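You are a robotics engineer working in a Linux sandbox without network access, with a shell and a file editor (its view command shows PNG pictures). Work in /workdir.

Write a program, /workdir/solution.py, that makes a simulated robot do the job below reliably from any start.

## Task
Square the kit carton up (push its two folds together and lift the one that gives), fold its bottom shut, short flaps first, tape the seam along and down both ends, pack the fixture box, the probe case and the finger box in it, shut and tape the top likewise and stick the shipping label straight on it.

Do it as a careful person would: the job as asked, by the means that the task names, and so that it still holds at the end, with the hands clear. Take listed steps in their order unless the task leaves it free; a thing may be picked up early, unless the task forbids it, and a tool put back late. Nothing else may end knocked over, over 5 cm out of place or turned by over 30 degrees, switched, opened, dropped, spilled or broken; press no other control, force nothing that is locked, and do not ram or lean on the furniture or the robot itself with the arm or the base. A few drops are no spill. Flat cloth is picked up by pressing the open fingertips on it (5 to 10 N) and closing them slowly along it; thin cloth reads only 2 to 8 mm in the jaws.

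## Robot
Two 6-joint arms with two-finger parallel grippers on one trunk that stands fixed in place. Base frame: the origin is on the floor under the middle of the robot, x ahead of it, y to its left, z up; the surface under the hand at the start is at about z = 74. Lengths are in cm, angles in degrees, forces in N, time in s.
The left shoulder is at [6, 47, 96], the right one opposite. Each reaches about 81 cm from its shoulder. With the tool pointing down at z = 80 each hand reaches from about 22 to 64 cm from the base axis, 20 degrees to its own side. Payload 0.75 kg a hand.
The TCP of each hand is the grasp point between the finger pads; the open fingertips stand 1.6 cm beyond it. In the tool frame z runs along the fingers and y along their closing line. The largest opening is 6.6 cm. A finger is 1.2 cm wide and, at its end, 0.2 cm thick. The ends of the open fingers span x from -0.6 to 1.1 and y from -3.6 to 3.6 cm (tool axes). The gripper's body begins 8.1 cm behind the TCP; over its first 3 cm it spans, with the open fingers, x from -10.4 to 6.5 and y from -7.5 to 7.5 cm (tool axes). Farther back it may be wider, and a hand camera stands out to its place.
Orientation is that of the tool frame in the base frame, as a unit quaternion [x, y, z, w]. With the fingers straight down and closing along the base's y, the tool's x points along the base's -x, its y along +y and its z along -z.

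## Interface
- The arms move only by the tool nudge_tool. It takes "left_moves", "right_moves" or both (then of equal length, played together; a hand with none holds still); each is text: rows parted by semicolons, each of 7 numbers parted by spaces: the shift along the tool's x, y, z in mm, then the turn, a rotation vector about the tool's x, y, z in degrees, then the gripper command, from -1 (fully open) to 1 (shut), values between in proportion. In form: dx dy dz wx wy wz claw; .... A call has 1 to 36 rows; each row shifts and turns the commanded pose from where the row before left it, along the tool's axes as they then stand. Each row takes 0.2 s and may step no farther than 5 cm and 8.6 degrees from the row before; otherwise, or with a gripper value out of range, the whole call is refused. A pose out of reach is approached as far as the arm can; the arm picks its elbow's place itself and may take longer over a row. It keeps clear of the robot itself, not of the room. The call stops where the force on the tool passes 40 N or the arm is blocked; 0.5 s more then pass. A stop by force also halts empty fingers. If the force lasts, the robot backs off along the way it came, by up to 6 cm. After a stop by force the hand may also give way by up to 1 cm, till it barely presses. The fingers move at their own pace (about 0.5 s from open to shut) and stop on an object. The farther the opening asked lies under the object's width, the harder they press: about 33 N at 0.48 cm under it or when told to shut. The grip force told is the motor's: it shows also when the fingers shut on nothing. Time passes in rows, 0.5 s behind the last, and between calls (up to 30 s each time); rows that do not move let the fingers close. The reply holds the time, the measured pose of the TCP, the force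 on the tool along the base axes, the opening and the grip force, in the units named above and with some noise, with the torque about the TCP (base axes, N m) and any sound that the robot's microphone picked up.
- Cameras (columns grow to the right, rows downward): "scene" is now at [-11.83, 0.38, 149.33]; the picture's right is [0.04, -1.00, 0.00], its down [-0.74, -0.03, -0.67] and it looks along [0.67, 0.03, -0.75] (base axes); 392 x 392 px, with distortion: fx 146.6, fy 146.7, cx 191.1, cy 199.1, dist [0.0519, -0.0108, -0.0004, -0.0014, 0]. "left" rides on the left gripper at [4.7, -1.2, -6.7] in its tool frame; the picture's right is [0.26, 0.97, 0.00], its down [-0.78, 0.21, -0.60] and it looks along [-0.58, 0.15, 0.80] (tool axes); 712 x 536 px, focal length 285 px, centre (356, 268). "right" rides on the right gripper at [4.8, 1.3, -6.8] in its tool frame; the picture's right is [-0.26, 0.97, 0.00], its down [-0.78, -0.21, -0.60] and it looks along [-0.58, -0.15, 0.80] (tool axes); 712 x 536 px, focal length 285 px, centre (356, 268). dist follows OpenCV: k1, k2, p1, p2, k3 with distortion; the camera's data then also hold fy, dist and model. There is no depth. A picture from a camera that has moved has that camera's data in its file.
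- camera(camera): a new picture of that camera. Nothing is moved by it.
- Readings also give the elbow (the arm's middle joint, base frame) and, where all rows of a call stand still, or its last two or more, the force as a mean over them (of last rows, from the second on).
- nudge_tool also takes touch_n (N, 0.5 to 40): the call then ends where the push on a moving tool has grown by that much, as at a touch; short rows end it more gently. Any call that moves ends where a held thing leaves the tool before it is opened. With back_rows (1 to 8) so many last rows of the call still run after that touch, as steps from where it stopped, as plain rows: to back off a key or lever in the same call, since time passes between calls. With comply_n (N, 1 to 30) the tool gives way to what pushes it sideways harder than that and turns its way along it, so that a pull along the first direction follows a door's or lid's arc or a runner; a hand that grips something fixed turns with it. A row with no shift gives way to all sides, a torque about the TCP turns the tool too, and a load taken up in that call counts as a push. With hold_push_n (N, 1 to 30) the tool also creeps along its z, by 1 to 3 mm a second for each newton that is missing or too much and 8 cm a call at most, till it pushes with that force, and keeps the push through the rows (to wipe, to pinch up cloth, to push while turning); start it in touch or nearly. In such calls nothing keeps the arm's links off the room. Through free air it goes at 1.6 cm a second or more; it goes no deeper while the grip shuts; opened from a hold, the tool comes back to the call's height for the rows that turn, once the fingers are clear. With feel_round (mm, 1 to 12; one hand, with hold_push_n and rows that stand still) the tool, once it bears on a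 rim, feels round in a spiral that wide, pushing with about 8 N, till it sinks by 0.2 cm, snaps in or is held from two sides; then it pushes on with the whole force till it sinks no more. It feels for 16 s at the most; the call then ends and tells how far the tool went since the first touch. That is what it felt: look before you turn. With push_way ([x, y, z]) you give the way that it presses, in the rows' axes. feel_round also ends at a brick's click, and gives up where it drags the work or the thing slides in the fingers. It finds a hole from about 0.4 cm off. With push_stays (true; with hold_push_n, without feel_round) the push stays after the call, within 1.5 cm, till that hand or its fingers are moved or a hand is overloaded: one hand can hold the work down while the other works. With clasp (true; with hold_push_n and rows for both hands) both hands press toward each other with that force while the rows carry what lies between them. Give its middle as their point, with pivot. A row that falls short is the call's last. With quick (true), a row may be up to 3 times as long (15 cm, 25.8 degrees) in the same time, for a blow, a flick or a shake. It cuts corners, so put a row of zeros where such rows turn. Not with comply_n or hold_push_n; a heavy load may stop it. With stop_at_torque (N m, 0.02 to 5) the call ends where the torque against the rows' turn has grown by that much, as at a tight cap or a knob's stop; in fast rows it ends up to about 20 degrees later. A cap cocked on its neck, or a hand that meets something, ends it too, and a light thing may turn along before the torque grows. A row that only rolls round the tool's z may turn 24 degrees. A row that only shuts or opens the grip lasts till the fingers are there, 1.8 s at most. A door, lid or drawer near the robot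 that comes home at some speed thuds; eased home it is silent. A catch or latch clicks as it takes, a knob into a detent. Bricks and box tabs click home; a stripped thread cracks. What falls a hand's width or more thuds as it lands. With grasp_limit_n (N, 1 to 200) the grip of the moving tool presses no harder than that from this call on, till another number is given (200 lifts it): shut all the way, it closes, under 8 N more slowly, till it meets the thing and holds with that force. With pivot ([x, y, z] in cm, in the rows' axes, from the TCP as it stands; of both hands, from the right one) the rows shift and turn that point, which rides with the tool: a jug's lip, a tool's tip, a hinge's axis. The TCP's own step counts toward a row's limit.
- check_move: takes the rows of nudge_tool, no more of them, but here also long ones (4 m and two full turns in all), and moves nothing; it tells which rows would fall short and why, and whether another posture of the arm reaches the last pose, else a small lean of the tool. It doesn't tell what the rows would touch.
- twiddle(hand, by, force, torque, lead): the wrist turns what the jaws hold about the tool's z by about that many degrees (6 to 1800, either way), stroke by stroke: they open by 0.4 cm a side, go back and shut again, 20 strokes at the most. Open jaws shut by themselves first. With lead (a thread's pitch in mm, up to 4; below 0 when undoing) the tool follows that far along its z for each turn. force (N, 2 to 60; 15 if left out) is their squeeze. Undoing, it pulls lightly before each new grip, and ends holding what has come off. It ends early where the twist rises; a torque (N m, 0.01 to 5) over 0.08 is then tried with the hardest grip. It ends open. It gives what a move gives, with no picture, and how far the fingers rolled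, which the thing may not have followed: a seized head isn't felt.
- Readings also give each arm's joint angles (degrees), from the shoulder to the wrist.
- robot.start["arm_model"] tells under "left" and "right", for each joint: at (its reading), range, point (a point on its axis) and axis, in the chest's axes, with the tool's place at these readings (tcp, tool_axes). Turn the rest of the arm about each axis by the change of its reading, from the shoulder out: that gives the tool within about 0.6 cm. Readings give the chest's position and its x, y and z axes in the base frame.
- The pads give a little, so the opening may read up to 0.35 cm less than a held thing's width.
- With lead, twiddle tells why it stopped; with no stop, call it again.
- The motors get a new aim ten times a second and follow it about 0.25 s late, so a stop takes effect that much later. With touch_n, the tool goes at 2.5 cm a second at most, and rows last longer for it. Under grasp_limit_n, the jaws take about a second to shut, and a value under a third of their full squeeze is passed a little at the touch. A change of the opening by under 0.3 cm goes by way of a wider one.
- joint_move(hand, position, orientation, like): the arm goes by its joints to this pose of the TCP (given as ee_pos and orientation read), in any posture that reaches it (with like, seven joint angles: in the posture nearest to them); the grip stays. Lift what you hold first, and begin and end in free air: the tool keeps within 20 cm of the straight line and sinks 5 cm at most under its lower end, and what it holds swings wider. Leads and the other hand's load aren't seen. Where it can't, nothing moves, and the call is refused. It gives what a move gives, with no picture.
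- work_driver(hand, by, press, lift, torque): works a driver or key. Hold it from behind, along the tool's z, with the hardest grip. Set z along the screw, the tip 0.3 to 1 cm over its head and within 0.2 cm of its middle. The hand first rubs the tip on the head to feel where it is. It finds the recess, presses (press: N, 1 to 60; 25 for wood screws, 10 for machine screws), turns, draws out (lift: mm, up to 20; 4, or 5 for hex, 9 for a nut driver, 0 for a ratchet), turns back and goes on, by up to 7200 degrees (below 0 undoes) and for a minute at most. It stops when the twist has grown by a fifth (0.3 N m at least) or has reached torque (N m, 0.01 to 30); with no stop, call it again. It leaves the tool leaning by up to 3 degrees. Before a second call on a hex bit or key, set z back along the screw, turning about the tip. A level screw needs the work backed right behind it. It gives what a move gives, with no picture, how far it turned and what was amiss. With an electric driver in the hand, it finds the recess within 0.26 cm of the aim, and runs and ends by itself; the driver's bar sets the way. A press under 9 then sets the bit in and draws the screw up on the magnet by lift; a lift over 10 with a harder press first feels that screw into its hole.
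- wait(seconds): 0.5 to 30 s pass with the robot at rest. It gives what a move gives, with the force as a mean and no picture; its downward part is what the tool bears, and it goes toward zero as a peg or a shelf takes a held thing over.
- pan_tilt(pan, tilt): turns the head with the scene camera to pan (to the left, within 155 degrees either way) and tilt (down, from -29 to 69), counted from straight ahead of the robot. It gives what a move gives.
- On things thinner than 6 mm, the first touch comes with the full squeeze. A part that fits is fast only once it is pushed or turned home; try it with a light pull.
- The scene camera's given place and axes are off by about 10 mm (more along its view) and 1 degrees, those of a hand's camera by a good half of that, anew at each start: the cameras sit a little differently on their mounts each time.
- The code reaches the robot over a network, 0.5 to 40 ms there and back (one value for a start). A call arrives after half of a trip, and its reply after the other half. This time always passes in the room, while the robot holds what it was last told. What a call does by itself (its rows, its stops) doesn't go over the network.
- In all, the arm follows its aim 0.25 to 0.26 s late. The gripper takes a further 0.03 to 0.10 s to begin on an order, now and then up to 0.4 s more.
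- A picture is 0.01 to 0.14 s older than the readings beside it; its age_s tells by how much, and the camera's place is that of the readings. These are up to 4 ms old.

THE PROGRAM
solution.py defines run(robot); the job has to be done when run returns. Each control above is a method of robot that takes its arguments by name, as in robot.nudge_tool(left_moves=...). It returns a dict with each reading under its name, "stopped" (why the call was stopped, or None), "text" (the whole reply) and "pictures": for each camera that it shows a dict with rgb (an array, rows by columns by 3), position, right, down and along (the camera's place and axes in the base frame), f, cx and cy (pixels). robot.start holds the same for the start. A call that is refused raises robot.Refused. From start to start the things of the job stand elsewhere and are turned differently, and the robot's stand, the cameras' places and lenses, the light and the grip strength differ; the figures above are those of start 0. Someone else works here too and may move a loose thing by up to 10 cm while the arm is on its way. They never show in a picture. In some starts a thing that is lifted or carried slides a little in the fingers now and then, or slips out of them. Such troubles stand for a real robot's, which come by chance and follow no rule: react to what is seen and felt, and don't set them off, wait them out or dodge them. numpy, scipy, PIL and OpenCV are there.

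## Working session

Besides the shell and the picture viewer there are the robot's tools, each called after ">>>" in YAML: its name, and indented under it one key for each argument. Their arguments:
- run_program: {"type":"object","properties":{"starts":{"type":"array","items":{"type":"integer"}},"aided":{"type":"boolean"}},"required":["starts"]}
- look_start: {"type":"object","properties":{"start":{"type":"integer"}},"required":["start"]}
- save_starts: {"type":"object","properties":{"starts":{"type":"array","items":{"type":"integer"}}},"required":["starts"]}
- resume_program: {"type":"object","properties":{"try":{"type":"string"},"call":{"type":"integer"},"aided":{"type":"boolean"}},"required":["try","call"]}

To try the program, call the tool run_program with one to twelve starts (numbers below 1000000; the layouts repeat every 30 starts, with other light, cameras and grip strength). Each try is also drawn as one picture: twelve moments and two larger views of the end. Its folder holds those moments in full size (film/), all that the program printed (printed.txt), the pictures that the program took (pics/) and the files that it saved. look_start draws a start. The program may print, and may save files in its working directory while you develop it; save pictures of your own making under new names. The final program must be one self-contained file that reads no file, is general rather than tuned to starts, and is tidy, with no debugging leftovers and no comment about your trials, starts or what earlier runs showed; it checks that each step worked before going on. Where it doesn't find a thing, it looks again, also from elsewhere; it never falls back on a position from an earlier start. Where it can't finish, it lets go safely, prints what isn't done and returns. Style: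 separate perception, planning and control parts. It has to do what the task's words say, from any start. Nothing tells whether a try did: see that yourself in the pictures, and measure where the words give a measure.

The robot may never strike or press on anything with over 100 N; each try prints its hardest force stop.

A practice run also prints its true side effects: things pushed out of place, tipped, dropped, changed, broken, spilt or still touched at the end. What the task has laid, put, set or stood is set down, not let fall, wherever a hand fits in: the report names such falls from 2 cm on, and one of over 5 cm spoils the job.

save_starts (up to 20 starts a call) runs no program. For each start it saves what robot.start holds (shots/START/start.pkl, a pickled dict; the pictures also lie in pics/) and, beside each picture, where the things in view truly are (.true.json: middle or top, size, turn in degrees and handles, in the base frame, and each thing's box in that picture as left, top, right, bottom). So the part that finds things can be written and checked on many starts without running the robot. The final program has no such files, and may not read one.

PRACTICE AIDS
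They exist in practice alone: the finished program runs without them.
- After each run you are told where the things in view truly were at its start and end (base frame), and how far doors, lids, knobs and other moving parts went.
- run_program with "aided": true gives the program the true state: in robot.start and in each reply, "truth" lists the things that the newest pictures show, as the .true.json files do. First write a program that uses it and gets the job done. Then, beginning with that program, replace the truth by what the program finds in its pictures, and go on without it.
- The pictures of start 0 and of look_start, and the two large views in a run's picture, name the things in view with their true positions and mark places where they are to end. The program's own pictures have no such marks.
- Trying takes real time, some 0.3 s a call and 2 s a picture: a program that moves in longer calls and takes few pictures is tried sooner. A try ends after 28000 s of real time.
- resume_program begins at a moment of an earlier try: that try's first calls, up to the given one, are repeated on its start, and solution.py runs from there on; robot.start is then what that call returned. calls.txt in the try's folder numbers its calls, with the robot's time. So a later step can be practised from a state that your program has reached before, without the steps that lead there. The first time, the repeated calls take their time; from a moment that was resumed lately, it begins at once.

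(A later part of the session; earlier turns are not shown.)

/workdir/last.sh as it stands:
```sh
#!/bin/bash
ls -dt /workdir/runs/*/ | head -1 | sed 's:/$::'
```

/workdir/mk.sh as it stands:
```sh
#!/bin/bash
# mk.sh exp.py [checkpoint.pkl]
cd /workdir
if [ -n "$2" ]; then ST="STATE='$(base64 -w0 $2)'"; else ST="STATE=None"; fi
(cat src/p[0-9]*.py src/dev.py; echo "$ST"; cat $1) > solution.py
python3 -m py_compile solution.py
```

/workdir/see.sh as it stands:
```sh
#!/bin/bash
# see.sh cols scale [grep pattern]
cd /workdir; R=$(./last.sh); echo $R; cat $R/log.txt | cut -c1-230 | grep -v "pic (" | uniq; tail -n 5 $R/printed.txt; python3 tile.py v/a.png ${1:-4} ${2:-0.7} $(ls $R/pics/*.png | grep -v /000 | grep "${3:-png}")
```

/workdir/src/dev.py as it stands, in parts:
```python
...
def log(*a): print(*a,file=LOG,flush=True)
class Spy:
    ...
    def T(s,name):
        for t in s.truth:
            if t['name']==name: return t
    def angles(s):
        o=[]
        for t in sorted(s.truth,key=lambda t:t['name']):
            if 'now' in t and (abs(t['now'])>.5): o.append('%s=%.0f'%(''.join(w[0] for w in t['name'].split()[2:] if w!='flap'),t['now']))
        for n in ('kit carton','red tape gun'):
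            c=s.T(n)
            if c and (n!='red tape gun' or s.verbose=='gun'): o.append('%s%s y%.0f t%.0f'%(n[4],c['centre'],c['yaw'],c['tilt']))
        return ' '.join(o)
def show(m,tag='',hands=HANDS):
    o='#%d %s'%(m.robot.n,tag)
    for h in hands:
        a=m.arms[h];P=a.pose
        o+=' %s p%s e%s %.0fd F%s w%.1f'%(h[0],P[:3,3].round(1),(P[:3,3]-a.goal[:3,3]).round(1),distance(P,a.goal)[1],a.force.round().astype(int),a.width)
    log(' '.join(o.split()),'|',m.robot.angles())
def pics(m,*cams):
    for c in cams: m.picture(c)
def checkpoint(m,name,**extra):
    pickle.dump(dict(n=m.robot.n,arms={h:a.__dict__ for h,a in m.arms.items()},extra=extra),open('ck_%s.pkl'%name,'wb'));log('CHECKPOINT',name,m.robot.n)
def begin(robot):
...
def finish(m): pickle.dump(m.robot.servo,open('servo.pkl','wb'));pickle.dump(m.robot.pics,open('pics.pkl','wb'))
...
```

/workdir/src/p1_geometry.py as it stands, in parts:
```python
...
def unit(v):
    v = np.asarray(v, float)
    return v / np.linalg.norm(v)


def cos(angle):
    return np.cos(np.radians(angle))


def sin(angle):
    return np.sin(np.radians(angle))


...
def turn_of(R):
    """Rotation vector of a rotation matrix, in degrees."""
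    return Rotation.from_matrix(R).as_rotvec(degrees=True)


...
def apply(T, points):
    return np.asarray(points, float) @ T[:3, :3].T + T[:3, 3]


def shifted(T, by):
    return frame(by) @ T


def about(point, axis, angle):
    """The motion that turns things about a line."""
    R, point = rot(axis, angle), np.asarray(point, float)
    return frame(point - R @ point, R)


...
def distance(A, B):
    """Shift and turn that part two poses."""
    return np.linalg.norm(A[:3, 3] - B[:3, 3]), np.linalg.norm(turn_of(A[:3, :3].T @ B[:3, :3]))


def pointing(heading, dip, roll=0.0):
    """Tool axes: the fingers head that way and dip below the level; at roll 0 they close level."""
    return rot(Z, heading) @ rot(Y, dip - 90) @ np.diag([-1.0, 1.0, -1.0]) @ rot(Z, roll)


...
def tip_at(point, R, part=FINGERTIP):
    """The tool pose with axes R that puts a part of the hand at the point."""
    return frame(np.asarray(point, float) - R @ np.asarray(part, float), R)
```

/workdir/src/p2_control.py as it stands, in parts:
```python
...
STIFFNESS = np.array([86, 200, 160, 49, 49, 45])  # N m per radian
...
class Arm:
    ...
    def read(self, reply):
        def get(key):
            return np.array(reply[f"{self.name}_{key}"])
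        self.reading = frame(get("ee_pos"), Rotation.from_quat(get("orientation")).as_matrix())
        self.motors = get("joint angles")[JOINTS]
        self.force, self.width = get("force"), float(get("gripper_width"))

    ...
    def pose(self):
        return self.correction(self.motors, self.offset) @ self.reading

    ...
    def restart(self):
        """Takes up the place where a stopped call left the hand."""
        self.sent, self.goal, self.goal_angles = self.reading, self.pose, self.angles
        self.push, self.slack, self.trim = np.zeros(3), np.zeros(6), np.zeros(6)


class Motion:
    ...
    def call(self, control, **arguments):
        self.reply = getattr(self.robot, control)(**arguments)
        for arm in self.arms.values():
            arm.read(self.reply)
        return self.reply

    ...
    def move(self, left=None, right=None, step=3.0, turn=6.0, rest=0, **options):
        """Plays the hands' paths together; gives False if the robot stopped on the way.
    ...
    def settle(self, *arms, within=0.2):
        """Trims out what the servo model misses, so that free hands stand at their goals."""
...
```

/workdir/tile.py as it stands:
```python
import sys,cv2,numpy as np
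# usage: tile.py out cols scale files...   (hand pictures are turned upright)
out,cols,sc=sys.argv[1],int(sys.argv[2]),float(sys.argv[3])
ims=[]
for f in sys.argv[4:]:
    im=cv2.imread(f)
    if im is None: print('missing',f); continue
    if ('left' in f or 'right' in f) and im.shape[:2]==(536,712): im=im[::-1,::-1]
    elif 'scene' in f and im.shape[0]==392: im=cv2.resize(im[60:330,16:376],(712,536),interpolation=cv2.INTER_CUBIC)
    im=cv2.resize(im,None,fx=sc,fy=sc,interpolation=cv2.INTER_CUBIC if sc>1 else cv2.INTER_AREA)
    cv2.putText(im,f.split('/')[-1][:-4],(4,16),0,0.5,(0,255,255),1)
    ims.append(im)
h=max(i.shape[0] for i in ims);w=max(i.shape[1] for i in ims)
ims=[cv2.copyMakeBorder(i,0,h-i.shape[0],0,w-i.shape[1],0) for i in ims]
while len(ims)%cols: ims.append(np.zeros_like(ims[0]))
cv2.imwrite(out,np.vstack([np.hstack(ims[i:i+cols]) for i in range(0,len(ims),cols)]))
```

```bash
cd /workdir && ./see.sh 2 0.8
```

```text
/workdir/runs/012_start0
#12 up0.0 l p[48.4 16.4 75.7] e[ 0.3 -0.1 0.1] 2d F[-8 28 2] w6.6 r p[ 48.2 -26. 76. ] e[0.2 0. 0.1] 1d F[ -2 -26 0] w6.6 | bw=178 lw=2 rw=2 c[48.5, 3.8, 74.3] y-91 t0
    lead 7.6 7.0
#13 up0.3 l p[48.5 16.5 75.7] e[ 0.4 -0. 0.1] 1d F[-8 28 1] w6.6 r p[ 48.1 -26. 76.3] e[0.1 0.1 0.1] 1d F[ 2 -25 -4] w6.6 | bw=178 lw=2 rw=2 c[48.5, 3.8, 74.4] y-91 t1
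    lead 7.6 7.2
#14 up0.6 l p[48.6 16.5 75.7] e[0.5 0. 0.1] 2d F[-6 26 1] w6.6 r p[ 48.1 -26. 76.6] e[0.1 0.1 0.2] 1d F[ 3 -24 -5] w6.6 | bw=178 lw=2 rw=2 c[48.5, 3.8, 74.5] y-91 t1
    lead 7.7 7.1
#15 up1.0 l p[48.6 16.5 75.7] e[0.5 0. 0.1] 2d F[-5 27 2] w6.6 r p[ 48.2 -25.9 77. ] e[0.2 0.1 0.2] 1d F[ 6 -23 -4] w6.6 | bw=178 lw=2 rw=2 c[48.6, 3.8, 74.7] y-91 t2
    lead 7.7 7.1
#16 up1.5 l p[48.6 16.5 75.7] e[0.5 0. 0.1] 2d F[-4 26 2] w6.6 r p[ 48.3 -25.9 77.7] e[0.2 0.1 0.3] 1d F[ 8 -22 -4] w6.6 | bw=178 lw=2 rw=2 c[48.6, 3.8, 74.8] y-91 t3
    lead 7.7 7.0
#17 up2.0 l p[48.6 16.5 75.7] e[0.5 0. 0.1] 2d F[-4 25 1] w6.6 r p[ 48.2 -25.9 78.1] e[0.2 0.2 0.2] 1d F[ 7 -22 -4] w6.6 | bw=178 lw=2 rw=2 c[48.6, 3.8, 74.9] y-91 t3
    lead 7.7 7.0
#18 up2.5 l p[48.6 16.5 75.7] e[ 0.5 -0. 0.1] 2d F[-3 25 0] w6.6 r p[ 48.2 -25.9 78.6] e[0.1 0.2 0.3] 1d F[ 7 -22 -2] w6.6 | bw=178 lw=2 rw=2 c[48.6, 3.8, 75.1] y-91 t4
    lead 7.7 6.9
#19 up3.0 l p[48.7 16.4 75.7] e[ 0.6 -0. 0. ] 2d F[-4 25 0] w6.6 r p[ 48.2 -25.8 79.1] e[0.1 0.2 0.3] 1d F[ 5 -22 -3] w6.6 | bw=178 lw=2 rw=2 c[48.6, 3.8, 75.2] y-91 t5
    lead 7.7 6.9
#20 up4.0 l p[48.6 16.4 75.7] e[ 0.5 -0.1 0. ] 2d F[-2 24 1] w6.6 r p[ 48.1 -25.8 80.2] e[0. 0.2 0.4] 1d F[ 1 -22 -2] w6.6 | bw=178 lw=2 rw=2 c[48.5, 3.8, 75.5] y-91 t6
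    lead 7.6 6.9
#21 up5.0 l p[48.6 16.3 75.7] e[ 0.5 -0.1 0. ] 2d F[-2 24 -2] w6.6 r p[ 48.3 -25.7 81.3] e[0.2 0.4 0.5] 1d F[ 1 -24 -1] w6.6 | bw=178 lw=2 rw=2 c[48.6, 3.8, 75.9] y-91 t8
    lead 7.6 6.9
```

```bash
cd /workdir && cat > src/e4.py <<'E'
def low(R,shut):
    pts=np.array([[x,y,1.4] for x in (-.6,.6) for y in ((-.2,.2) if shut else (0,))])
    return pts[np.argmin((pts@R.T)[:,2])]
def run(robot):
    m=begin(robot);L,R=m.left,m.right
    m.move(tip_at([48,19,86],pointing(-90,75)),tip_at([48,-28.5,84],pointing(90,65)));show(m)
    checkpoint(m,'a')
    for dl,dr in ((60,85),(60,45),(60,65),(85,85)):
        c=m.robot.T('kit carton')['centre'];yl,yr=c[1]+12,c[1]-29
        RL=pointing(-90,dl);RR=pointing(90,dr);ll,lr=low(RL,0),low(RR,0)
        m.move(tip_at([48,yl+1.5,76],RL,ll),tip_at([48,yr-1.8,76],RR,lr),step=1.5)
        m.settle(L,R);show(m,'settled %d %d'%(dl,dr))
        dn=-3*Z
        m.move((tip_at([48,yl+1.3,74],RL,ll),dn),(tip_at([48,yr-1.5,74],RR,lr),dn),step=.5);show(m,'down')
        m.move((tip_at([48,yl+.5,74],RL,ll),dn-10*Y),(tip_at([48,yr-.5,74],RR,lr),10*Y),step=.3);show(m,'near')
        l0,r0=L.pose,R.pose;f=22
        for dz in (0,.7,1.5):
            m.move((l0,-f*Y-2*Z),(shifted(r0,dz*Z),f*Y),step=.15,rest=3);show(m,'up%.1f'%dz)
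        pics(m,'right','left')
        if m.robot.T('kit carton left wall')['now']>4: break
        m.move((l0,-f*Y),(r0,f*Y),step=.3)
        m.move([l0,shifted(l0,[0,1.5,2])],[r0,shifted(r0,[0,-1.5,2])],step=1)
    finish(m)
E
./mk.sh src/e4.py
```

```text
(no output)
```

>>> run_program:
  starts: [0]
  aided: true

```text
start 0: the program crashed; ended at 21 s after 13 calls; force stops 0; side effects: none; picture: runs/013_start0/film.png
truly, at the start (base frame, cm): kit carton middle [48.0, 3.5, 74.2], turned -90.0 degrees; fixture box middle [37.5, 27.2, 76.2], turned -162.0 degrees; kit carton inside top [43.5, 3.5, 82.8], turned -90.0 degrees; probe case middle [48.6, 27.9, 75.4], turned -80.0 degrees; finger box middle [35.8, -29.9, 75.7], turned -81.0 degrees; shipping label middle [60.7, 31.7, 81.5], turned -107.0 degrees; kit carton back bottom flap middle [38.6, -13.5, 75.2], turned to 0.0 degrees (shut 90.0, open 0.0); kit carton back wall middle [48.0, -13.5, 75.2], turned to 178.0 degrees (shut 90.0, open 0.0); kit carton front bottom flap middle [38.6, 3.5, 74.2], turned to 0.0 degrees (shut 90.0, open 0.0); kit carton left bottom flap middle [39.0, 7.0, 74.9], turned to 0.0 degrees (shut 90.0, open 0.0); kit carton left wall middle [48.0, 7.0, 74.9], turned to 2.0 degrees (shut 90.0, open 0.0); kit carton back top flap middle [57.4, -13.5, 75.2], turned to 0.0 degrees (shut 90.0, open 0.0); label feeder middle [63.2, 30.9, 77.7], turned -107.0 degrees; kit carton left top flap middle [57.0, 7.0, 74.9], turned to 0.0 degrees (shut 90.0, open 0.0); kit carton front top flap middle [57.4, 3.5, 74.2], turned to 0.0 degrees (shut 90.0, open 0.0); red tape gun middle [51.6, -42.4, 76.9], turned 26.0 degrees
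truly, at the end (base frame, cm): fixture box middle [37.5, 27.2, 76.2], turned -162.0 degrees; kit carton inside top [43.5, 10.8, 82.8], turned -93.0 degrees; probe case middle [48.6, 28.2, 75.4], turned -80.0 degrees; finger box middle [35.8, -29.9, 75.7], turned -81.0 degrees; shipping label middle [60.7, 31.7, 81.5], turned -107.0 degrees; kit carton left wall middle [48.1, 14.1, 74.9], turned to 2.0 degrees (shut 90.0, open 0.0); kit carton left bottom flap middle [39.1, 14.5, 74.9], turned to 0.0 degrees (shut 90.0, open 0.0); kit carton left top flap middle [57.1, 13.6, 74.9], turned to -0.0 degrees (shut 90.0, open 0.0); kit carton front bottom flap middle [38.6, 11.1, 74.2], turned to 0.1 degrees (shut 90.0, open 0.0); red tape gun middle [51.6, -42.4, 76.9], turned 26.0 degrees; kit carton right wall middle [46.9, -9.9, 74.5], turned to 2.0 degrees (shut 90.0, open 0.0); kit carton right top flap middle [55.9, -10.3, 74.5], turned to -0.0 degrees (shut 90.0, open 0.0); label feeder middle [63.2, 30.9, 77.7], turned -107.0 degrees; kit carton back wall middle [47.1, -6.4, 75.2], turned to 178.0 degrees (shut 90.0, open 0.0); kit carton back top flap middle [56.5, -6.9, 75.2], turned to 0.0 degrees (shut 90.0, open 0.0); kit carton back bottom flap middle [37.7, -5.9, 75.2], turned to 0.0 degrees (shut 90.0, open 0.0)
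truly, parts that move: kit carton back bottom flap turns from 90 (shut) to 0 (open) degrees: 0 at the start, 0 to 0 on the way, 0 at the end; kit carton back wall turns from 90 (shut) to 0 (open) degrees: 178 at the start, 178 to 178 on the way, 178 at the end; kit carton front bottom flap turns from 90 (shut) to 0 (open) degrees: 0 at the start, 0 to 0.1 on the way, 0.1 at the end; kit carton left bottom flap turns from 90 (shut) to 0 (open) degrees: 0 at the start, 0 to 0 on the way, 0 at the end; kit carton left wall turns from 90 (shut) to 0 (open) degrees: 2 at the start, 2 to 2 on the way, 2 at the end; kit carton back top flap turns from 90 (shut) to 0 (open) degrees: 0 at the start, 0 to 0 on the way, 0 at the end; kit carton left top flap turns from 90 (shut) to 0 (open) degrees: 0 at the start, 0 to 0 on the way, -0 at the end; kit carton front top flap turns from 90 (shut) to 0 (open) degrees: 0 at the start, 0 to 0 on the way, 0 at the end
Traceback (most recent call last):
  File "solution.py", line 346, in run
    c=m.robot.T('kit carton')['centre'];yl,yr=c[1]+12,c[1]-29
      ~~~~~~~~~~~~~~~~~~~~~~~^^^^^^^^^^
TypeError: 'NoneType' object is not subscriptable
```

```bash
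cd /workdir && ./see.sh 2 0.8
```

```text
/workdir/runs/013_start0
#3 l p[48. 19.4 87.4] e[-0. 0.1 0. ] 0d F[-8 3 0] w6.6 r p[ 48. -29.1 85.4] e[ 0. -0. 0.1] 0d F[-6 -2 0] w6.6 | bw=178 lw=2 c[48.0, 3.5, 74.2] y-90 t0
CHECKPOINT a 3
#4 settled 60 85 l p[48. 17.2 77.5] e[0. 0. 0.] 0d F[ 2 -1 2] w6.6 r p[ 48.1 -26.8 77.6] e[0.1 0. 0.1] 0d F[-6 -4 2] w6.6 | bw=178 lw=2 c[48.0, 3.5, 74.2] y-90 t0
#5 down l p[48.1 17.2 75.7] e[0.1 0.3 0.2] 0d F[-8 7 12] w6.6 r p[ 48. -26.7 75.6] e[ 0. -0.2 0.1] 0d F[-7 -5 10] w6.6 | bw=178 lw=2 c[48.0, 3.5, 74.2] y-90 t0
#6 near l p[48.4 16.8 75.7] e[0.4 0.6 0.2] 1d F[-10 18 10] w6.5 r p[ 48.2 -25.8 75.6] e[ 0.2 -0.3 0.2] 0d F[ -9 -18 4] w6.6 | bw=178 lw=2 c[48.2, 3.8, 74.2] y-90 t0
#7 up0.0 l p[48.4 16.9 75.7] e[0.1 0.1 0. ] 0d F[ 1 20 -3] w6.5 r p[ 48.6 -25.7 75.7] e[0.4 0.1 0.1] 1d F[ 0 -21 -2] w6.6 | bw=178 lw=2 c[48.3, 3.9, 74.2] y-90 t0
#8 up0.7 l p[45.3 11.6 76.9] e[-3.1 -5.2 1.2] 5d F[-1 -1 -1] w6.6 r p[ 46.2 -20.1 77. ] e[-2. 5.8 0.7] 6d F[-1 0 -3] w6.6 | bw=178 lw=2 c[47.8, 8.7, 74.2] y-93 t0
#9 up1.5 l p[45.3 11.6 76.9] e[-3. -5.2 1.2] 5d F[ 1 -1 -1] w6.6 r p[ 46.4 -20. 77.9] e[-1.8 5.9 0.8] 6d F[-1 0 -3] w6.6 | bw=178 lw=2 c[47.8, 8.7, 74.2] y-93 t0
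  File "solution.py", line 346, in run
    c=m.robot.T('kit carton')['centre'];yl,yr=c[1]+12,c[1]-29
      ~~~~~~~~~~~~~~~~~~~~~~~^^^^^^^^^^
TypeError: 'NoneType' object is not subscriptable
```

```bash
cd /workdir && python3 - <<'E'
s=open('src/dev.py').read()
s=s.replace("""if 'now' in t and (abs(t['now'])>.5): o.append('%s=%.0f'""","""if 'now' in t and (abs(t['now'])>.5) and t['name'][11:] not in ('back wall','right wall'): o.append('%s=%.1f'""")
open('src/dev.py','w').write(s)
E
cat > src/e4.py <<'E'
def run(robot):
    m=begin(robot);L,R=m.left,m.right
    STIFFNESS[:]=[43, 265, 227, 10.4, 37, 10.4]
    l0,r0=L.pose,R.pose
    def sh(t):
        show(m,t);log('      ',turn_of(L.pose[:3,:3]@l0[:3,:3].T).round(1),turn_of(R.pose[:3,:3]@r0[:3,:3].T).round(1),m.reply['left_torque'],m.reply['right_torque'])
    sh('start')
    for f in (10,10.5,0,10,0,10.5):
        m.move((l0,-f*Y-Z),(r0,f*Y),step=.3,rest=4);sh('sq%d'%f)
    for dz in (.5,1,1.5,2.5):
        m.move((l0,-f*Y-Z),(shifted(r0,dz*Z),f*Y),step=.3,rest=4);sh('up%.1f'%dz)
        m.move((l0,-Y-Z),(shifted(r0,dz*Z),Y),step=.3,rest=2);sh('  rel')
    finish(m)
E
./mk.sh src/e4.py runs/010_start0/ck_a.pkl
```

```text
(no output)
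```

>>> resume_program:
  try: "010_start0"
  call: 11
  aided: true

```text
start 0: the program ran to its end; ended at 37 s after 14 calls; force stops 0; side effects: none; picture: runs/014_start0/film.png
truly, at the start (base frame, cm): kit carton middle [48.0, 3.5, 74.2], turned -90.0 degrees; fixture box middle [37.5, 27.2, 76.2], turned -162.0 degrees; kit carton inside top [43.5, 3.5, 82.8], turned -90.0 degrees; probe case middle [48.6, 27.9, 75.4], turned -80.0 degrees; finger box middle [35.8, -29.9, 75.7], turned -81.0 degrees; shipping label middle [60.7, 31.7, 81.5], turned -107.0 degrees; kit carton back bottom flap middle [38.6, -13.5, 75.2], turned to 0.0 degrees (shut 90.0, open 0.0); kit carton back wall middle [48.0, -13.5, 75.2], turned to 178.0 degrees (shut 90.0, open 0.0); kit carton front bottom flap middle [38.6, 3.5, 74.2], turned to 0.0 degrees (shut 90.0, open 0.0); kit carton left bottom flap middle [39.0, 7.0, 74.9], turned to 0.0 degrees (shut 90.0, open 0.0); kit carton left wall middle [48.0, 7.0, 74.9], turned to 2.0 degrees (shut 90.0, open 0.0); kit carton back top flap middle [57.4, -13.5, 75.2], turned to 0.0 degrees (shut 90.0, open 0.0); label feeder middle [63.2, 30.9, 77.7], turned -107.0 degrees; kit carton left top flap middle [57.0, 7.0, 74.9], turned to 0.0 degrees (shut 90.0, open 0.0); kit carton front top flap middle [57.4, 3.5, 74.2], turned to 0.0 degrees (shut 90.0, open 0.0); red tape gun middle [51.6, -42.4, 76.9], turned 26.0 degrees
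truly, at the end (base frame, cm): kit carton middle [48.6, 9.0, 74.2], turned -94.0 degrees; fixture box middle [37.5, 27.2, 76.2], turned -162.0 degrees; kit carton inside top [44.1, 9.2, 82.8], turned -94.0 degrees; probe case middle [48.6, 27.9, 75.4], turned -80.0 degrees; finger box middle [35.8, -29.9, 75.7], turned -81.0 degrees; shipping label middle [60.7, 31.7, 81.5], turned -107.0 degrees; kit carton left wall middle [48.8, 12.5, 74.9], turned to 2.0 degrees (shut 90.0, open 0.0); kit carton left bottom flap middle [39.8, 13.0, 74.9], turned to 0.0 degrees (shut 90.0, open 0.0); kit carton left top flap middle [57.8, 11.9, 74.9], turned to 0.0 degrees (shut 90.0, open 0.0); kit carton front bottom flap middle [39.2, 9.6, 74.2], turned to 0.0 degrees (shut 90.0, open 0.0); kit carton front top flap middle [57.9, 8.4, 74.2], turned to 0.1 degrees (shut 90.0, open 0.0); kit carton right wall middle [47.3, -11.5, 74.5], turned to 2.0 degrees (shut 90.0, open 0.0); kit carton right top flap middle [56.3, -12.1, 74.5], turned to 0.0 degrees (shut 90.0, open 0.0); red tape gun middle [51.6, -42.4, 76.9], turned 26.0 degrees; kit carton back wall middle [47.5, -8.0, 75.2], turned to 178.0 degrees (shut 90.0, open 0.0); kit carton right bottom flap middle [38.3, -10.9, 74.5], turned to -0.0 degrees (shut 90.0, open 0.0)
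truly, parts that move: kit carton back bottom flap turns from 90 (shut) to 0 (open) degrees: 0 at the start, 0 to 0 on the way, 0 at the end; kit carton back wall turns from 90 (shut) to 0 (open) degrees: 178 at the start, 176.7 to 178 on the way, 178 at the end; kit carton front bottom flap turns from 90 (shut) to 0 (open) degrees: 0 at the start, 0 to 0 on the way, 0 at the end; kit carton left bottom flap turns from 90 (shut) to 0 (open) degrees: 0 at the start, 0 to 0 on the way, 0 at the end; kit carton left wall turns from 90 (shut) to 0 (open) degrees: 2 at the start, 2 to 3.3 on the way, 2 at the end; kit carton back top flap turns from 90 (shut) to 0 (open) degrees: 0 at the start, 0 to 0 on the way, 0 at the end; kit carton left top flap turns from 90 (shut) to 0 (open) degrees: 0 at the start, 0 to 0 on the way, 0 at the end; kit carton front top flap turns from 90 (shut) to 0 (open) degrees: 0 at the start, 0 to 0.1 on the way, 0.1 at the end
```

```bash
cd /workdir && cat $(./last.sh)/log.txt
```

```text
#11 start l p[48.1 16.5 75.6] e[0.1 0.1 0.1] 2d F[ 1 22 9] w6.6 r p[ 48. -26.1 75.8] e[0. 0.7 0.3] 2d F[ -3 -22 4] w6.6 | lw=2.0 c[48.1, 3.8, 74.3] y-90 t0
       [0. 0. 0.] [0. 0. 0.] [0.68, -0.1, -0.98] [-0.39, -0.22, 0.92]
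#12 sq10 l p[48.2 16.5 75.7] e[0.1 0. 0.1] 3d F[-3 26 6] w6.6 r p[ 48.6 -26.3 76. ] e[ 0.6 -0.3 0.2] 3d F[ 2 -28 1] w6.6 | lw=2.0 c[48.4, 3.7, 74.5] y-90 t1
       [-2.3  1.2  1.2] [ 1.9 -0.2 -2. ] [0.58, -0.16, -1.2] [-0.44, -0.02, 1.09]
   #13 ! stopped in row 5 (right hand): the arm was blocked (hand on something outside); the commanded pose is now the measured one
#13 sq10 l p[48.2 16.6 75.8] e[0. 0. 0.] 0d F[-4 2 2] w6.6 r p[ 48.6 -26.4 76. ] e[0. 0. 0.] 0d F[-4 -2 1] w6.6 | lw=3.3 c[48.4, 3.7, 74.4] y-90 t1
       [-2.3  1.4  1.3] [ 1.9  0.  -2. ] [0.04, -0.16, -0.02] [-0.01, -0.08, -0.04]
#14 sq0 l p[48.7 16.2 76.2] e[ 0.6 -0.3 0.5] 1d F[ 3 -1 -3] w6.6 r p[ 48.6 -26.1 76.2] e[ 0.5 -0. 0.4] 1d F[ 1 -1 -4] w6.6 | lw=2.0 c[48.5, 4.1, 74.2] y-90 t0
       [-0.3 -1.1  0.2] [ 0.3 -0.8 -0.3] [0.02, 0.07, -0.06] [-0.02, 0.06, 0.05]
#15 sq10 l p[45.1 10. 77.4] e[-3. -6.5 1.8] 6d F[ 1 -2 -3] w6.6 r p[ 46.6 -20.1 77.3] e[-1.4 5.9 1.5] 5d F[-1 0 -3] w6.6 | lw=2.0 c[48.6, 9.0, 74.2] y-94 t0
       [-6.2  0.8 -0.9] [5.  0.9 0.5] [0.04, 0.0, -0.14] [-0.05, -0.07, -0.04]
#16 sq0 l p[48.8 15.7 76.8] e[ 0.7 -0.8 1.2] 2d F[-1 -1 -1] w6.6 r p[ 48.7 -25.5 76.6] e[0.7 0.6 0.7] 1d F[-1 0 -2] w6.6 | lw=2.0 c[48.6, 9.0, 74.2] y-94 t0
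       [-1.2 -1.7  0.2] [ 0.2 -1.4  0.3] [-0.06, 0.0, 0.08] [0.02, -0.07, -0.03]
#17 sq10 l p[45. 9.6 77.5] e[-3.1 -6.9 1.9] 6d F[ 1 0 -2] w6.6 r p[ 46.6 -19.8 77.4] e[-1.4 6.2 1.6] 5d F[ 0 1 -2] w6.6 | lw=2.0 c[48.6, 9.0, 74.2] y-94 t0
       [-6.4  0.7 -0.8] [5.3 0.7 0.7] [0.08, 0.02, -0.16] [-0.03, -0.09, -0.01]
#18 up0.5 l p[45. 9.6 77.5] e[-3.1 -6.9 1.9] 7d F[ 0 0 -3] w6.6 r p[ 46.6 -19.8 78.2] e[-1.5 6.3 1.9] 6d F[ 3 2 -4] w6.6 | lw=2.0 c[48.6, 9.0, 74.2] y-94 t0
       [-6.5  0.6 -0.7] [5.4 1.  0.8] [0.05, 0.03, -0.09] [0.01, -0.07, -0.03]
#19 rel l p[48.4 14.8 77. ] e[ 0.3 -1.6 1.4] 2d F[ 2 -2 -2] w6.6 r p[ 48.5 -24.7 77.5] e[0.4 1.3 1.2] 2d F[ 7 4 -3] w6.6 | lw=2.0 c[48.6, 9.0, 74.2] y-94 t0
       [-1.7 -1.7  0.2] [ 1.3 -1.3  0. ] [-0.02, 0.08, 0.08] [0.02, 0.09, -0.06]
#20 up1.0 l p[45. 9.4 77.8] e[-3.1 -7. 2.1] 7d F[-3 2 -2] w6.6 r p[ 46.3 -19.7 79. ] e[-1.7 6.4 2.2] 6d F[ 5 2 -3] w6.6 | lw=2.0 c[48.6, 9.0, 74.2] y-94 t0
       [-6.9  1.  -0.6] [5.5 0.5 0.9] [0.02, -0.05, 0.04] [-0.08, -0.09, -0.04]
#21 rel l p[48.6 14.9 77.2] e[ 0.5 -1.5 1.5] 3d F[ 5 -4 -2] w6.6 r p[ 48.3 -24.9 78.3] e[0.3 1.2 1.5] 2d F[ 0 0 -1] w6.6 | lw=2.0 c[48.6, 9.0, 74.2] y-94 t0
       [-1.8 -1.8 -0. ] [ 1.2 -1.2  0.3] [-0.06, 0.0, 0.1] [0.04, -0.04, -0.07]
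#22 up1.5 l p[45.1 9.6 77.7] e[-3. -6.9 2. ] 7d F[ 7 -5 -3] w6.6 r p[ 46.4 -19.8 79.4] e[-1.7 6.2 2.1] 6d F[ 6 3 -4] w6.6 | lw=2.0 c[48.6, 9.0, 74.2] y-94 t0
       [-6.9  0.5 -0.7] [5.8 0.6 1. ] [0.1, 0.07, -0.02] [-0.06, -0.05, 0.04]
#23 rel l p[48.3 15. 77. ] e[ 0.2 -1.5 1.4] 2d F[ 0 0 -2] w6.6 r p[ 48.2 -24.9 78.6] e[0.2 1.1 1.3] 2d F[ 6 2 -3] w6.6 | lw=2.0 c[48.6, 9.0, 74.2] y-94 t0
       [-1.6 -1.7 -0. ] [ 1.1 -1.   0.1] [-0.05, -0.07, 0.08] [0.02, 0.01, -0.05]
#24 up2.5 l p[45.2 9.6 77.7] e[-2.9 -6.9 2. ] 7d F[ 1 0 -2] w6.6 r p[ 46.2 -20. 80.2] e[-1.8 6.1 1.9] 6d F[ 1 1 -3] w6.6 | lw=2.0 c[48.6, 9.0, 74.2] y-94 t0
       [-6.9  0.4 -0.6] [5.8 1.2 0.9] [0.09, 0.04, -0.14] [-0.04, -0.14, 0.04]
#25 rel l p[48.5 15. 77. ] e[ 0.4 -1.4 1.4] 3d F[-2 1 0] w6.6 r p[ 48.2 -25. 79.5] e[0.2 1. 1.2] 2d F[ 5 4 -2] w6.6 | lw=2.0 c[48.6, 9.0, 74.2] y-94 t0
       [-1.6 -2.  -0.1] [ 1.3 -0.8 -0.1] [-0.04, -0.04, 0.01] [0.03, 0.07, -0.08]
```

```bash
cd /workdir && cat > src/e4.py <<'E'
def run(robot):
    m=begin(robot);L,R=m.left,m.right;m.robot.n=19
    L.restart();R.restart()
    l0,r0=L.pose,R.pose
    def sh(t):
        show(m,t);log('      ',turn_of(L.pose[:3,:3]@l0[:3,:3].T).round(1),turn_of(R.pose[:3,:3]@r0[:3,:3].T).round(1),m.reply['left_torque'],m.reply['right_torque'])
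    sh('start')
    m.call('wait',seconds=3);sh('wait')
    for f in (4,8,12):
        m.move((l0,-f*Y-5*Z),(r0,f*Y),step=.3,rest=4);sh('sq%d'%f)
    for dz in (1,2,3,5):
        m.move((l0,-f*Y-5*Z),(shifted(r0,dz*Z),f*Y),step=.3,rest=4);sh('up%.1f'%dz)
    pics(m,'right','left')
    finish(m)
E
./mk.sh src/e4.py runs/010_start0/ck_a.pkl
```

```text
(no output)
```

>>> resume_program:
  try: "011_start0"
  call: 19
  aided: true

```text
start 0: the program ran to its end; ended at 44 s after 10 calls; force stops 0; side effects: pk carton right is still touched; pk carton left is still touched; picture: runs/015_start0/film.png
truly, at the start (base frame, cm): kit carton middle [48.0, 3.5, 74.2], turned -90.0 degrees; fixture box middle [37.5, 27.2, 76.2], turned -162.0 degrees; kit carton inside top [43.5, 3.5, 82.8], turned -90.0 degrees; probe case middle [48.6, 27.9, 75.4], turned -80.0 degrees; finger box middle [35.8, -29.9, 75.7], turned -81.0 degrees; shipping label middle [60.7, 31.7, 81.5], turned -107.0 degrees; kit carton back bottom flap middle [38.6, -13.5, 75.2], turned to 0.0 degrees (shut 90.0, open 0.0); kit carton back wall middle [48.0, -13.5, 75.2], turned to 178.0 degrees (shut 90.0, open 0.0); kit carton front bottom flap middle [38.6, 3.5, 74.2], turned to 0.0 degrees (shut 90.0, open 0.0); kit carton left bottom flap middle [39.0, 7.0, 74.9], turned to 0.0 degrees (shut 90.0, open 0.0); kit carton left wall middle [48.0, 7.0, 74.9], turned to 2.0 degrees (shut 90.0, open 0.0); kit carton back top flap middle [57.4, -13.5, 75.2], turned to 0.0 degrees (shut 90.0, open 0.0); label feeder middle [63.2, 30.9, 77.7], turned -107.0 degrees; kit carton left top flap middle [57.0, 7.0, 74.9], turned to 0.0 degrees (shut 90.0, open 0.0); kit carton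 front top flap middle [57.4, 3.5, 74.2], turned to 0.0 degrees (shut 90.0, open 0.0); red tape gun middle [51.6, -42.4, 76.9], turned 26.0 degrees
truly, at the end (base frame, cm): kit carton middle [48.8, 1.8, 74.7], turned -88.0 degrees; fixture box middle [37.5, 27.2, 76.2], turned -162.0 degrees; kit carton inside top [44.4, 1.3, 83.4], turned -88.0 degrees; probe case middle [48.6, 27.9, 75.4], turned -80.0 degrees; finger box middle [35.8, -29.9, 75.7], turned -81.0 degrees; shipping label middle [60.7, 31.7, 81.5], turned -107.0 degrees; kit carton left wall middle [48.6, 7.5, 81.1], turned to 43.4 degrees (shut 90.0, open 0.0); kit carton right wall middle [49.4, -16.7, 79.8], turned to 43.4 degrees (shut 90.0, open 0.0); kit carton left top flap middle [57.6, 7.8, 81.1], turned to -0.3 degrees (shut 90.0, open 0.0); kit carton left bottom flap middle [39.6, 7.2, 81.1], turned to 0.0 degrees (shut 90.0, open 0.0); kit carton back wall middle [49.2, -11.0, 86.2], turned to 136.6 degrees (shut 90.0, open 0.0); kit carton right top flap middle [58.4, -16.4, 79.8], turned to 0.3 degrees (shut 90.0, open 0.0); kit carton right bottom flap middle [40.5, -17.0, 79.8], turned to -0.0 degrees (shut 90.0, open 0.0); kit carton front top flap middle [58.2, 2.1, 74.8], turned to 0.9 degrees (shut 90.0, open 0.0); kit carton front bottom flap middle [39.4, 1.5, 74.7], turned to 0.0 degrees (shut 90.0, open 0.0); kit carton back top flap middle [58.6, -10.7, 86.2], turned to 0.0 degrees (shut 90.0, open 0.0)
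truly, parts that move: kit carton back bottom flap turns from 90 (shut) to 0 (open) degrees: 0 at the start, 0 to 0 on the way, 0 at the end; kit carton back wall turns from 90 (shut) to 0 (open) degrees: 178 at the start, 136.6 to 178 on the way, 136.6 at the end; kit carton front bottom flap turns from 90 (shut) to 0 (open) degrees: 0 at the start, 0 to 0 on the way, 0 at the end; kit carton left bottom flap turns from 90 (shut) to 0 (open) degrees: 0 at the start, 0 to 0 on the way, 0 at the end; kit carton left wall turns from 90 (shut) to 0 (open) degrees: 2 at the start, 2 to 43.4 on the way, 43.4 at the end; kit carton back top flap turns from 90 (shut) to 0 (open) degrees: 0 at the start, 0 to 0 on the way, 0 at the end; kit carton left top flap turns from 90 (shut) to 0 (open) degrees: 0 at the start, -0.3 to 0 on the way, -0.3 at the end; kit carton front top flap turns from 90 (shut) to 0 (open) degrees: 0 at the start, 0 to 0.9 on the way, 0.9 at the end
```

```bash
cd /workdir && ./see.sh 2 0.8
```

```text
/workdir/runs/015_start0
#19 start l p[48.5 16.6 75.9] e[0. 0. 0.] 0d F[-7 4 0] w6.6 r p[ 49.5 -26.4 79.9] e[0. 0. 0.] 0d F[-6 -1 2] w6.6 | ft=0.9 lw=9.1 c[48.8, 3.7, 75.0] y-89 t3
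       [0. 0. 0.] [0. 0. 0.] [-0.02, -0.02, 0.01] [-0.02, -0.09, 0.01]
#20 wait l p[48.5 16.6 75.9] e[0. 0. 0.] 0d F[-5 3 1] w6.6 r p[ 49.6 -26.4 79.9] e[ 0. -0. -0.] 0d F[-4 -3 2] w6.6 | ft=0.9 lw=9.1 c[48.9, 3.6, 75.0] y-89 t3
       [-0.1 -0.1  0. ] [-0.   0.  -0.1] [0.02, -0.03, 0.02] [0.01, -0.08, -0.01]
#21 sq4 l p[48.8 16.5 76. ] e[ 0.3 -0. 0.1] 1d F[-2 6 -1] w6.6 r p[ 49.9 -26.4 80.1] e[0.4 0. 0.2] 1d F[ 0 -5 -2] w6.6 | ft=0.9 lw=8.8 c[49.2, 3.7, 75.2] y-89 t4
       [ 0.1 -0.6 -0.2] [ 0.1 -0.5 -0.1] [0.03, 0.1, -0.19] [-0.07, -0.02, 0.24]
#22 sq8 l p[48.9 16.4 76.1] e[ 0.4 -0.1 0.2] 1d F[-2 8 -2] w6.6 r p[ 50. -26.3 80.2] e[0.4 0.1 0.3] 1d F[-1 -8 -2] w6.6 | ft=0.9 lw=15.1 c[49.2, 3.6, 74.7] y-89 t3
       [-0.  -0.8 -0.2] [ 0.4 -0.6 -0.2] [0.22, 0.07, -0.35] [-0.13, 0.0, 0.26]
#23 sq12 l p[49. 16.3 76.3] e[ 0.5 -0.3 0.4] 1d F[-2 12 -2] w6.6 r p[ 50. -26.2 80.3] e[0.5 0.2 0.4] 1d F[ 1 -12 -2] w6.6 | ft=0.9 lw=19.4 c[49.4, 3.4, 74.6] y-89 t2
       [-0.3 -1.  -0.2] [ 0.5 -0.7 -0.1] [0.09, 0.07, -0.41] [-0.09, -0.02, 0.22]
#24 up1.0 l p[48.8 16. 76.3] e[ 0.3 -0.6 0.4] 1d F[-2 11 -1] w6.6 r p[ 50.2 -25.8 82.2] e[0.7 0.7 1.3] 2d F[ 0 -10 -2] w6.6 | ft=0.9 lw=26.8 c[49.4, 3.2, 74.6] y-88 t2
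       [-0.3 -1.1 -0.5] [ 1.1 -1.4  0. ] [0.14, 0.04, -0.43] [-0.04, -0.07, 0.25]
#25 up2.0 l p[48.8 15.8 76.4] e[ 0.3 -0.8 0.5] 1d F[-1 10 -2] w6.6 r p[ 50. -25.5 83.2] e[0.5 0.9 1.3] 2d F[ 1 -9 -1] w6.6 | ft=0.9 lw=30.9 c[49.3, 2.9, 74.6] y-88 t2
       [-0.4 -1.2 -0.7] [ 1.2 -1.4  0.4] [0.16, 0.02, -0.43] [0.03, -0.04, 0.25]
#26 up3.0 l p[48.7 15.5 76.4] e[ 0.2 -1.1 0.5] 2d F[ 1 8 -2] w6.6 r p[ 49.9 -25.2 84.2] e[0.3 1.2 1.3] 2d F[-1 -8 -2] w6.6 | ft=0.9 lw=34.9 c[49.2, 2.6, 74.6] y-88 t2
       [-0.7 -1.4 -0.7] [ 1.3 -1.2  0.6] [0.15, 0.03, -0.35] [0.0, -0.02, 0.16]
#27 up5.0 l p[48.3 14.7 76.5] e[-0.2 -1.9 0.6] 2d F[ 0 4 -2] w6.6 r p[ 49.6 -24.6 86.2] e[0.1 1.8 1.2] 2d F[-1 -4 -4] w6.6 | ft=0.9 lw=43.4 c[48.8, 1.8, 74.7] y-88 t2
       [-0.9 -1.3 -1.3] [ 1.7 -1.1  1.1] [0.16, -0.03, -0.3] [0.03, -0.04, 0.13]
```

```bash
cd /workdir && cat > src/e4.py <<'E'
def run(robot):
    m=begin(robot);L,R=m.left,m.right
    l0,r0=L.pose,R.pose
    L.push=-20*Y;R.push=20*Y
    f=22
    r0=shifted(r0,1.0*Z)
    m.move((l0,-f*Y-4*Z),(r0,f*Y),step=.2,rest=3);show(m,'up')
    pl=apply(l0,[-.6,0,1.4]);pr=apply(r0,[-.8,0,1.0])
    for a,b in ((0,5),(0,10),(0,15),(0,20),(-5,20),(-10,20),(-5,10),(-5,0),(-5,-10),(-5,-20),(5,-20),(10,-20),(10,0),(10,20)):
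        # a,b: added dip
        ok=m.move((about(pl,X,a)@l0,-f*Y-4*Z),(about(pr,X,-b)@r0,f*Y),step=.3,turn=1.5,rest=3);show(m,'%d %d'%(a,b))
        log('    dips',np.degrees(np.arcsin(-L.pose[2,2])).round(1),np.degrees(np.arcsin(-R.pose[2,2])).round(1),'lead',distance(L.sent,L.reading)[0].round(1),distance(R.sent,R.reading)[0].round(1))
        if not ok or m.robot.T('kit carton left wall')['now']>4 or abs(L.force[1])<8: break
    pics(m,'right','left')
    finish(m)
E
./mk.sh src/e4.py runs/010_start0/ck_a.pkl
```

```text
(no output)
```

>>> resume_program:
  try: "010_start0"
  call: 11
  aided: true

```text
start 0: the program ran to its end; ended at 19 s after 5 calls; force stops 0; side effects: pk carton is still touched; pk carton right is still touched; pk carton left is still touched; pk carton back is still touched; picture: runs/016_start0/film.png
truly, at the start (base frame, cm): kit carton middle [48.0, 3.5, 74.2], turned -90.0 degrees; fixture box middle [37.5, 27.2, 76.2], turned -162.0 degrees; kit carton inside top [43.5, 3.5, 82.8], turned -90.0 degrees; probe case middle [48.6, 27.9, 75.4], turned -80.0 degrees; finger box middle [35.8, -29.9, 75.7], turned -81.0 degrees; shipping label middle [60.7, 31.7, 81.5], turned -107.0 degrees; kit carton back bottom flap middle [38.6, -13.5, 75.2], turned to 0.0 degrees (shut 90.0, open 0.0); kit carton back wall middle [48.0, -13.5, 75.2], turned to 178.0 degrees (shut 90.0, open 0.0); kit carton front bottom flap middle [38.6, 3.5, 74.2], turned to 0.0 degrees (shut 90.0, open 0.0); kit carton left bottom flap middle [39.0, 7.0, 74.9], turned to 0.0 degrees (shut 90.0, open 0.0); kit carton left wall middle [48.0, 7.0, 74.9], turned to 2.0 degrees (shut 90.0, open 0.0); kit carton back top flap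 middle [57.4, -13.5, 75.2], turned to 0.0 degrees (shut 90.0, open 0.0); label feeder middle [63.2, 30.9, 77.7], turned -107.0 degrees; kit carton left top flap middle [57.0, 7.0, 74.9], turned to 0.0 degrees (shut 90.0, open 0.0); kit carton front top flap middle [57.4, 3.5, 74.2], turned to 0.0 degrees (shut 90.0, open 0.0); red tape gun middle [51.6, -42.4, 76.9], turned 26.0 degrees
truly, at the end (base frame, cm): kit carton middle [48.5, 3.7, 74.2], turned -91.0 degrees; fixture box middle [37.5, 27.2, 76.2], turned -162.0 degrees; kit carton inside top [44.0, 3.7, 82.9], turned -91.0 degrees; probe case middle [48.6, 27.9, 75.4], turned -80.0 degrees; finger box middle [35.8, -29.9, 75.7], turned -81.0 degrees; shipping label middle [60.7, 31.7, 81.5], turned -107.0 degrees; kit carton left wall middle [48.5, 7.2, 75.6], turned to 6.6 degrees (shut 90.0, open 0.0); kit carton right wall middle [48.3, -16.8, 75.2], turned to 6.6 degrees (shut 90.0, open 0.0); kit carton back wall middle [48.3, -13.2, 76.5], turned to 173.4 degrees (shut 90.0, open 0.0); kit carton left bottom flap middle [39.5, 7.3, 75.5], turned to 0.0 degrees (shut 90.0, open 0.0); kit carton left top flap middle [57.5, 7.1, 75.6], turned to 0.0 degrees (shut 90.0, open 0.0); kit carton right top flap middle [57.3, -16.9, 75.2], turned to -0.0 degrees (shut 90.0, open 0.0); kit carton right bottom flap middle [39.3, -16.7, 75.1], turned to -0.0 degrees (shut 90.0, open 0.0); kit carton back top flap middle [57.7, -13.3, 76.6], turned to 0.0 degrees (shut 90.0, open 0.0); kit carton front bottom flap middle [39.1, 3.7, 74.2], turned to 0.2 degrees (shut 90.0, open 0.0); kit carton front top flap middle [57.8, 3.6, 74.2], turned to 0.2 degrees (shut 90.0, open 0.0)
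truly, parts that move: kit carton back bottom flap turns from 90 (shut) to 0 (open) degrees: 0 at the start, 0 to 0 on the way, 0 at the end; kit carton back wall turns from 90 (shut) to 0 (open) degrees: 178 at the start, 173.4 to 178 on the way, 173.4 at the end; kit carton front bottom flap turns from 90 (shut) to 0 (open) degrees: 0 at the start, 0 to 0.2 on the way, 0.2 at the end; kit carton left bottom flap turns from 90 (shut) to 0 (open) degrees: 0 at the start, 0 to 0 on the way, 0 at the end; kit carton left wall turns from 90 (shut) to 0 (open) degrees: 2 at the start, 2 to 6.6 on the way, 6.6 at the end; kit carton back top flap turns from 90 (shut) to 0 (open) degrees: 0 at the start, 0 to 0 on the way, 0 at the end; kit carton left top flap turns from 90 (shut) to 0 (open) degrees: 0 at the start, 0 to 0 on the way, 0 at the end; kit carton front top flap turns from 90 (shut) to 0 (open) degrees: 0 at the start, 0 to 0.2 on the way, 0.2 at the end
```

```bash
cd /workdir && ./see.sh 2 0.8
```

```text
/workdir/runs/016_start0
#12 up l p[48.4 16.4 75.6] e[ 0.3 -0. -0. ] 2d F[-5 24 4] w6.6 r p[ 48.1 -26. 76.9] e[0.1 0.1 0.1] 1d F[ 7 -22 -4] w6.6 | lw=2.1 c[48.4, 3.8, 74.6] y-91 t2
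#13 0 5 l p[48.4 16.3 75.6] e[ 0.3 -0.1 -0. ] 1d F[-3 22 3] w6.6 r p[ 48.2 -26. 77.1] e[0.2 0. 0.2] 1d F[ -1 -22 -4] w6.6 | lw=2.1 c[48.4, 3.7, 74.6] y-91 t2
    dips 73.6 67.7 lead 6.7 6.9
#14 0 10 l p[48.4 16.3 75.6] e[ 0.3 -0.2 -0. ] 1d F[-3 23 3] w6.6 r p[ 48.2 -25.9 77.1] e[0.2 0. 0.1] 1d F[ -1 -23 -3] w6.6 | lw=6.6 c[48.5, 3.7, 74.2] y-91 t0
    dips 73.5 72.9 lead 6.7 7.0
```

```bash
cd /workdir && sed -i 's/^FINGERTIP = .*/FINGERTIP = np.array([0.0, 0.0, 1.6])/' src/p1_geometry.py && cat > src/e4.py <<'E'
def run(robot):
    m=begin(robot);L,R=m.left,m.right
    A0=np.array([48,15.5,74.35]);TL=[.6,0,1.6];TR=[-.75,0,1.1]
    def hands(a,f,slide=None):
        slide=np.interp(a,[0,20,60,90],[0,0,7,11]) if slide is None else slide
        A=A0-slide*Y;C=A+[0,-24-17*cos(a),17*sin(a)];u=unit(C-A)
        d=np.interp(a,[0,25,70],[74,74,42]);RL=pointing(-90,d);RR=pointing(90,78)
        l=tip_at(A+[0,1.2*sin(d)+np.interp(a,[0,90],[0,.35]),np.interp(a,[0,20,40],[-.35,-.35,-.1])],RL,TL)
        r=tip_at(C+[0,-.35*sin(a),np.interp(a,[0,30,90],[.3,-.3,-1.5])],RR,TR)
        return (l,f*u-np.interp(a,[0,20,40],[4,3,0])*Z),(r,-f*u)
    (l,_),(r,_)=hands(2,0)
    m.move(shifted(l,[0,.8,2]),shifted(r,[0,-1,2]),step=1.5);m.settle(L,R);show(m,'above')
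    m.move((shifted(l,[0,.6,0]),-3*Z),shifted(r,[0,-.6,0]),step=.5);show(m,'down')
    m.move(*hands(2,10),step=.3);show(m,'near')
    for a,f in ((2,22),(6,22),(12,15),(20,9),(30,5),(45,3),(60,2),(75,2),(90,2)):
        ok=m.move(*hands(a,f),step=.3 if a<25 else .8,turn=3);show(m,'a%d'%a)
    checkpoint(m,'b')
    pics(m,'scene')
    m.move(right=shifted(R.goal,[0,-2,0]),step=.3);show(m,'back')
    m.move(right=shifted(R.goal,[0,-3,0]),step=.3);show(m,'back')
    m.move(right=shifted(R.goal,[0,-3,0]),step=.3);show(m,'back')
    pics(m,'right','left')
    finish(m)
E
./mk.sh src/e4.py runs/013_start0/ck_a.pkl
```

```text
(no output)
```

>>> resume_program:
  try: "013_start0"
  call: 3
  aided: true

```text
start 0: the program ran to its end; ended at 31 s after 18 calls; force stops 0; side effects: none; picture: runs/017_start0/film.png
truly, at the start (base frame, cm): kit carton middle [48.0, 3.5, 74.2], turned -90.0 degrees; fixture box middle [37.5, 27.2, 76.2], turned -162.0 degrees; kit carton inside top [43.5, 3.5, 82.8], turned -90.0 degrees; probe case middle [48.6, 27.9, 75.4], turned -80.0 degrees; finger box middle [35.8, -29.9, 75.7], turned -81.0 degrees; shipping label middle [60.7, 31.7, 81.5], turned -107.0 degrees; kit carton back bottom flap middle [38.6, -13.5, 75.2], turned to 0.0 degrees (shut 90.0, open 0.0); kit carton back wall middle [48.0, -13.5, 75.2], turned to 178.0 degrees (shut 90.0, open 0.0); kit carton front bottom flap middle [38.6, 3.5, 74.2], turned to 0.0 degrees (shut 90.0, open 0.0); kit carton left bottom flap middle [39.0, 7.0, 74.9], turned to 0.0 degrees (shut 90.0, open 0.0); kit carton left wall middle [48.0, 7.0, 74.9], turned to 2.0 degrees (shut 90.0, open 0.0); kit carton back top flap middle [57.4, -13.5, 75.2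], turned to 0.0 degrees (shut 90.0, open 0.0); label feeder middle [63.2, 30.9, 77.7], turned -107.0 degrees; kit carton left top flap middle [57.0, 7.0, 74.9], turned to 0.0 degrees (shut 90.0, open 0.0); kit carton front top flap middle [57.4, 3.5, 74.2], turned to 0.0 degrees (shut 90.0, open 0.0); red tape gun middle [51.6, -42.4, 76.9], turned 26.0 degrees
truly, at the end (base frame, cm): kit carton middle [48.0, -7.4, 74.3], turned -91.0 degrees; fixture box middle [37.5, 27.2, 76.2], turned -162.0 degrees; kit carton inside top [43.7, -7.3, 83.1], turned -91.0 degrees; probe case middle [48.6, 27.9, 75.4], turned -80.0 degrees; finger box middle [35.8, -30.0, 75.7], turned -82.0 degrees; shipping label middle [60.7, 31.7, 81.5], turned -107.0 degrees; kit carton left wall middle [48.1, -3.0, 78.2], turned to 24.6 degrees (shut 90.0, open 0.0); kit carton back wall middle [47.8, -22.8, 81.8], turned to 155.4 degrees (shut 90.0, open 0.0); kit carton left bottom flap middle [39.2, -2.9, 78.4], turned to 0.0 degrees (shut 90.0, open 0.0); kit carton left top flap middle [57.1, -3.2, 78.1], turned to 0.0 degrees (shut 90.0, open 0.0); kit carton back top flap middle [57.2, -23.0, 81.6], turned to 0.0 degrees (shut 90.0, open 0.0); kit carton back bottom flap middle [38.5, -22.7, 81.9], turned to -0.1 degrees (shut 90.0, open 0.0); kit carton right top flap middle [56.7, -27.4, 77.7], turned to -0.0 degrees (shut 90.0, open 0.0); kit carton right bottom flap middle [38.7, -27.0, 78.1], turned to 1.3 degrees (shut 90.0, open 0.0); kit carton front bottom flap middle [38.6, -7.2, 74.5], turned to 0.4 degrees (shut 90.0, open 0.0); kit carton front top flap middle [57.4, -7.6, 74.2], turned to 0.7 degrees (shut 90.0, open 0.0)
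truly, parts that move: kit carton back bottom flap turns from 90 (shut) to 0 (open) degrees: 0 at the start, -0.1 to 0 on the way, -0.1 at the end; kit carton back wall turns from 90 (shut) to 0 (open) degrees: 178 at the start, 104.2 to 178 on the way, 155.4 at the end; kit carton front bottom flap turns from 90 (shut) to 0 (open) degrees: 0 at the start, 0 to 0.4 on the way, 0.4 at the end; kit carton left bottom flap turns from 90 (shut) to 0 (open) degrees: 0 at the start, 0 to 0 on the way, 0 at the end; kit carton left wall turns from 90 (shut) to 0 (open) degrees: 2 at the start, 2 to 75.8 on the way, 24.6 at the end; kit carton back top flap turns from 90 (shut) to 0 (open) degrees: 0 at the start, 0 to 0 on the way, 0 at the end; kit carton left top flap turns from 90 (shut) to 0 (open) degrees: 0 at the start, 0 to 0 on the way, 0 at the end; kit carton front top flap turns from 90 (shut) to 0 (open) degrees: 0 at the start, 0 to 0.7 on the way, 0.7 at the end
```

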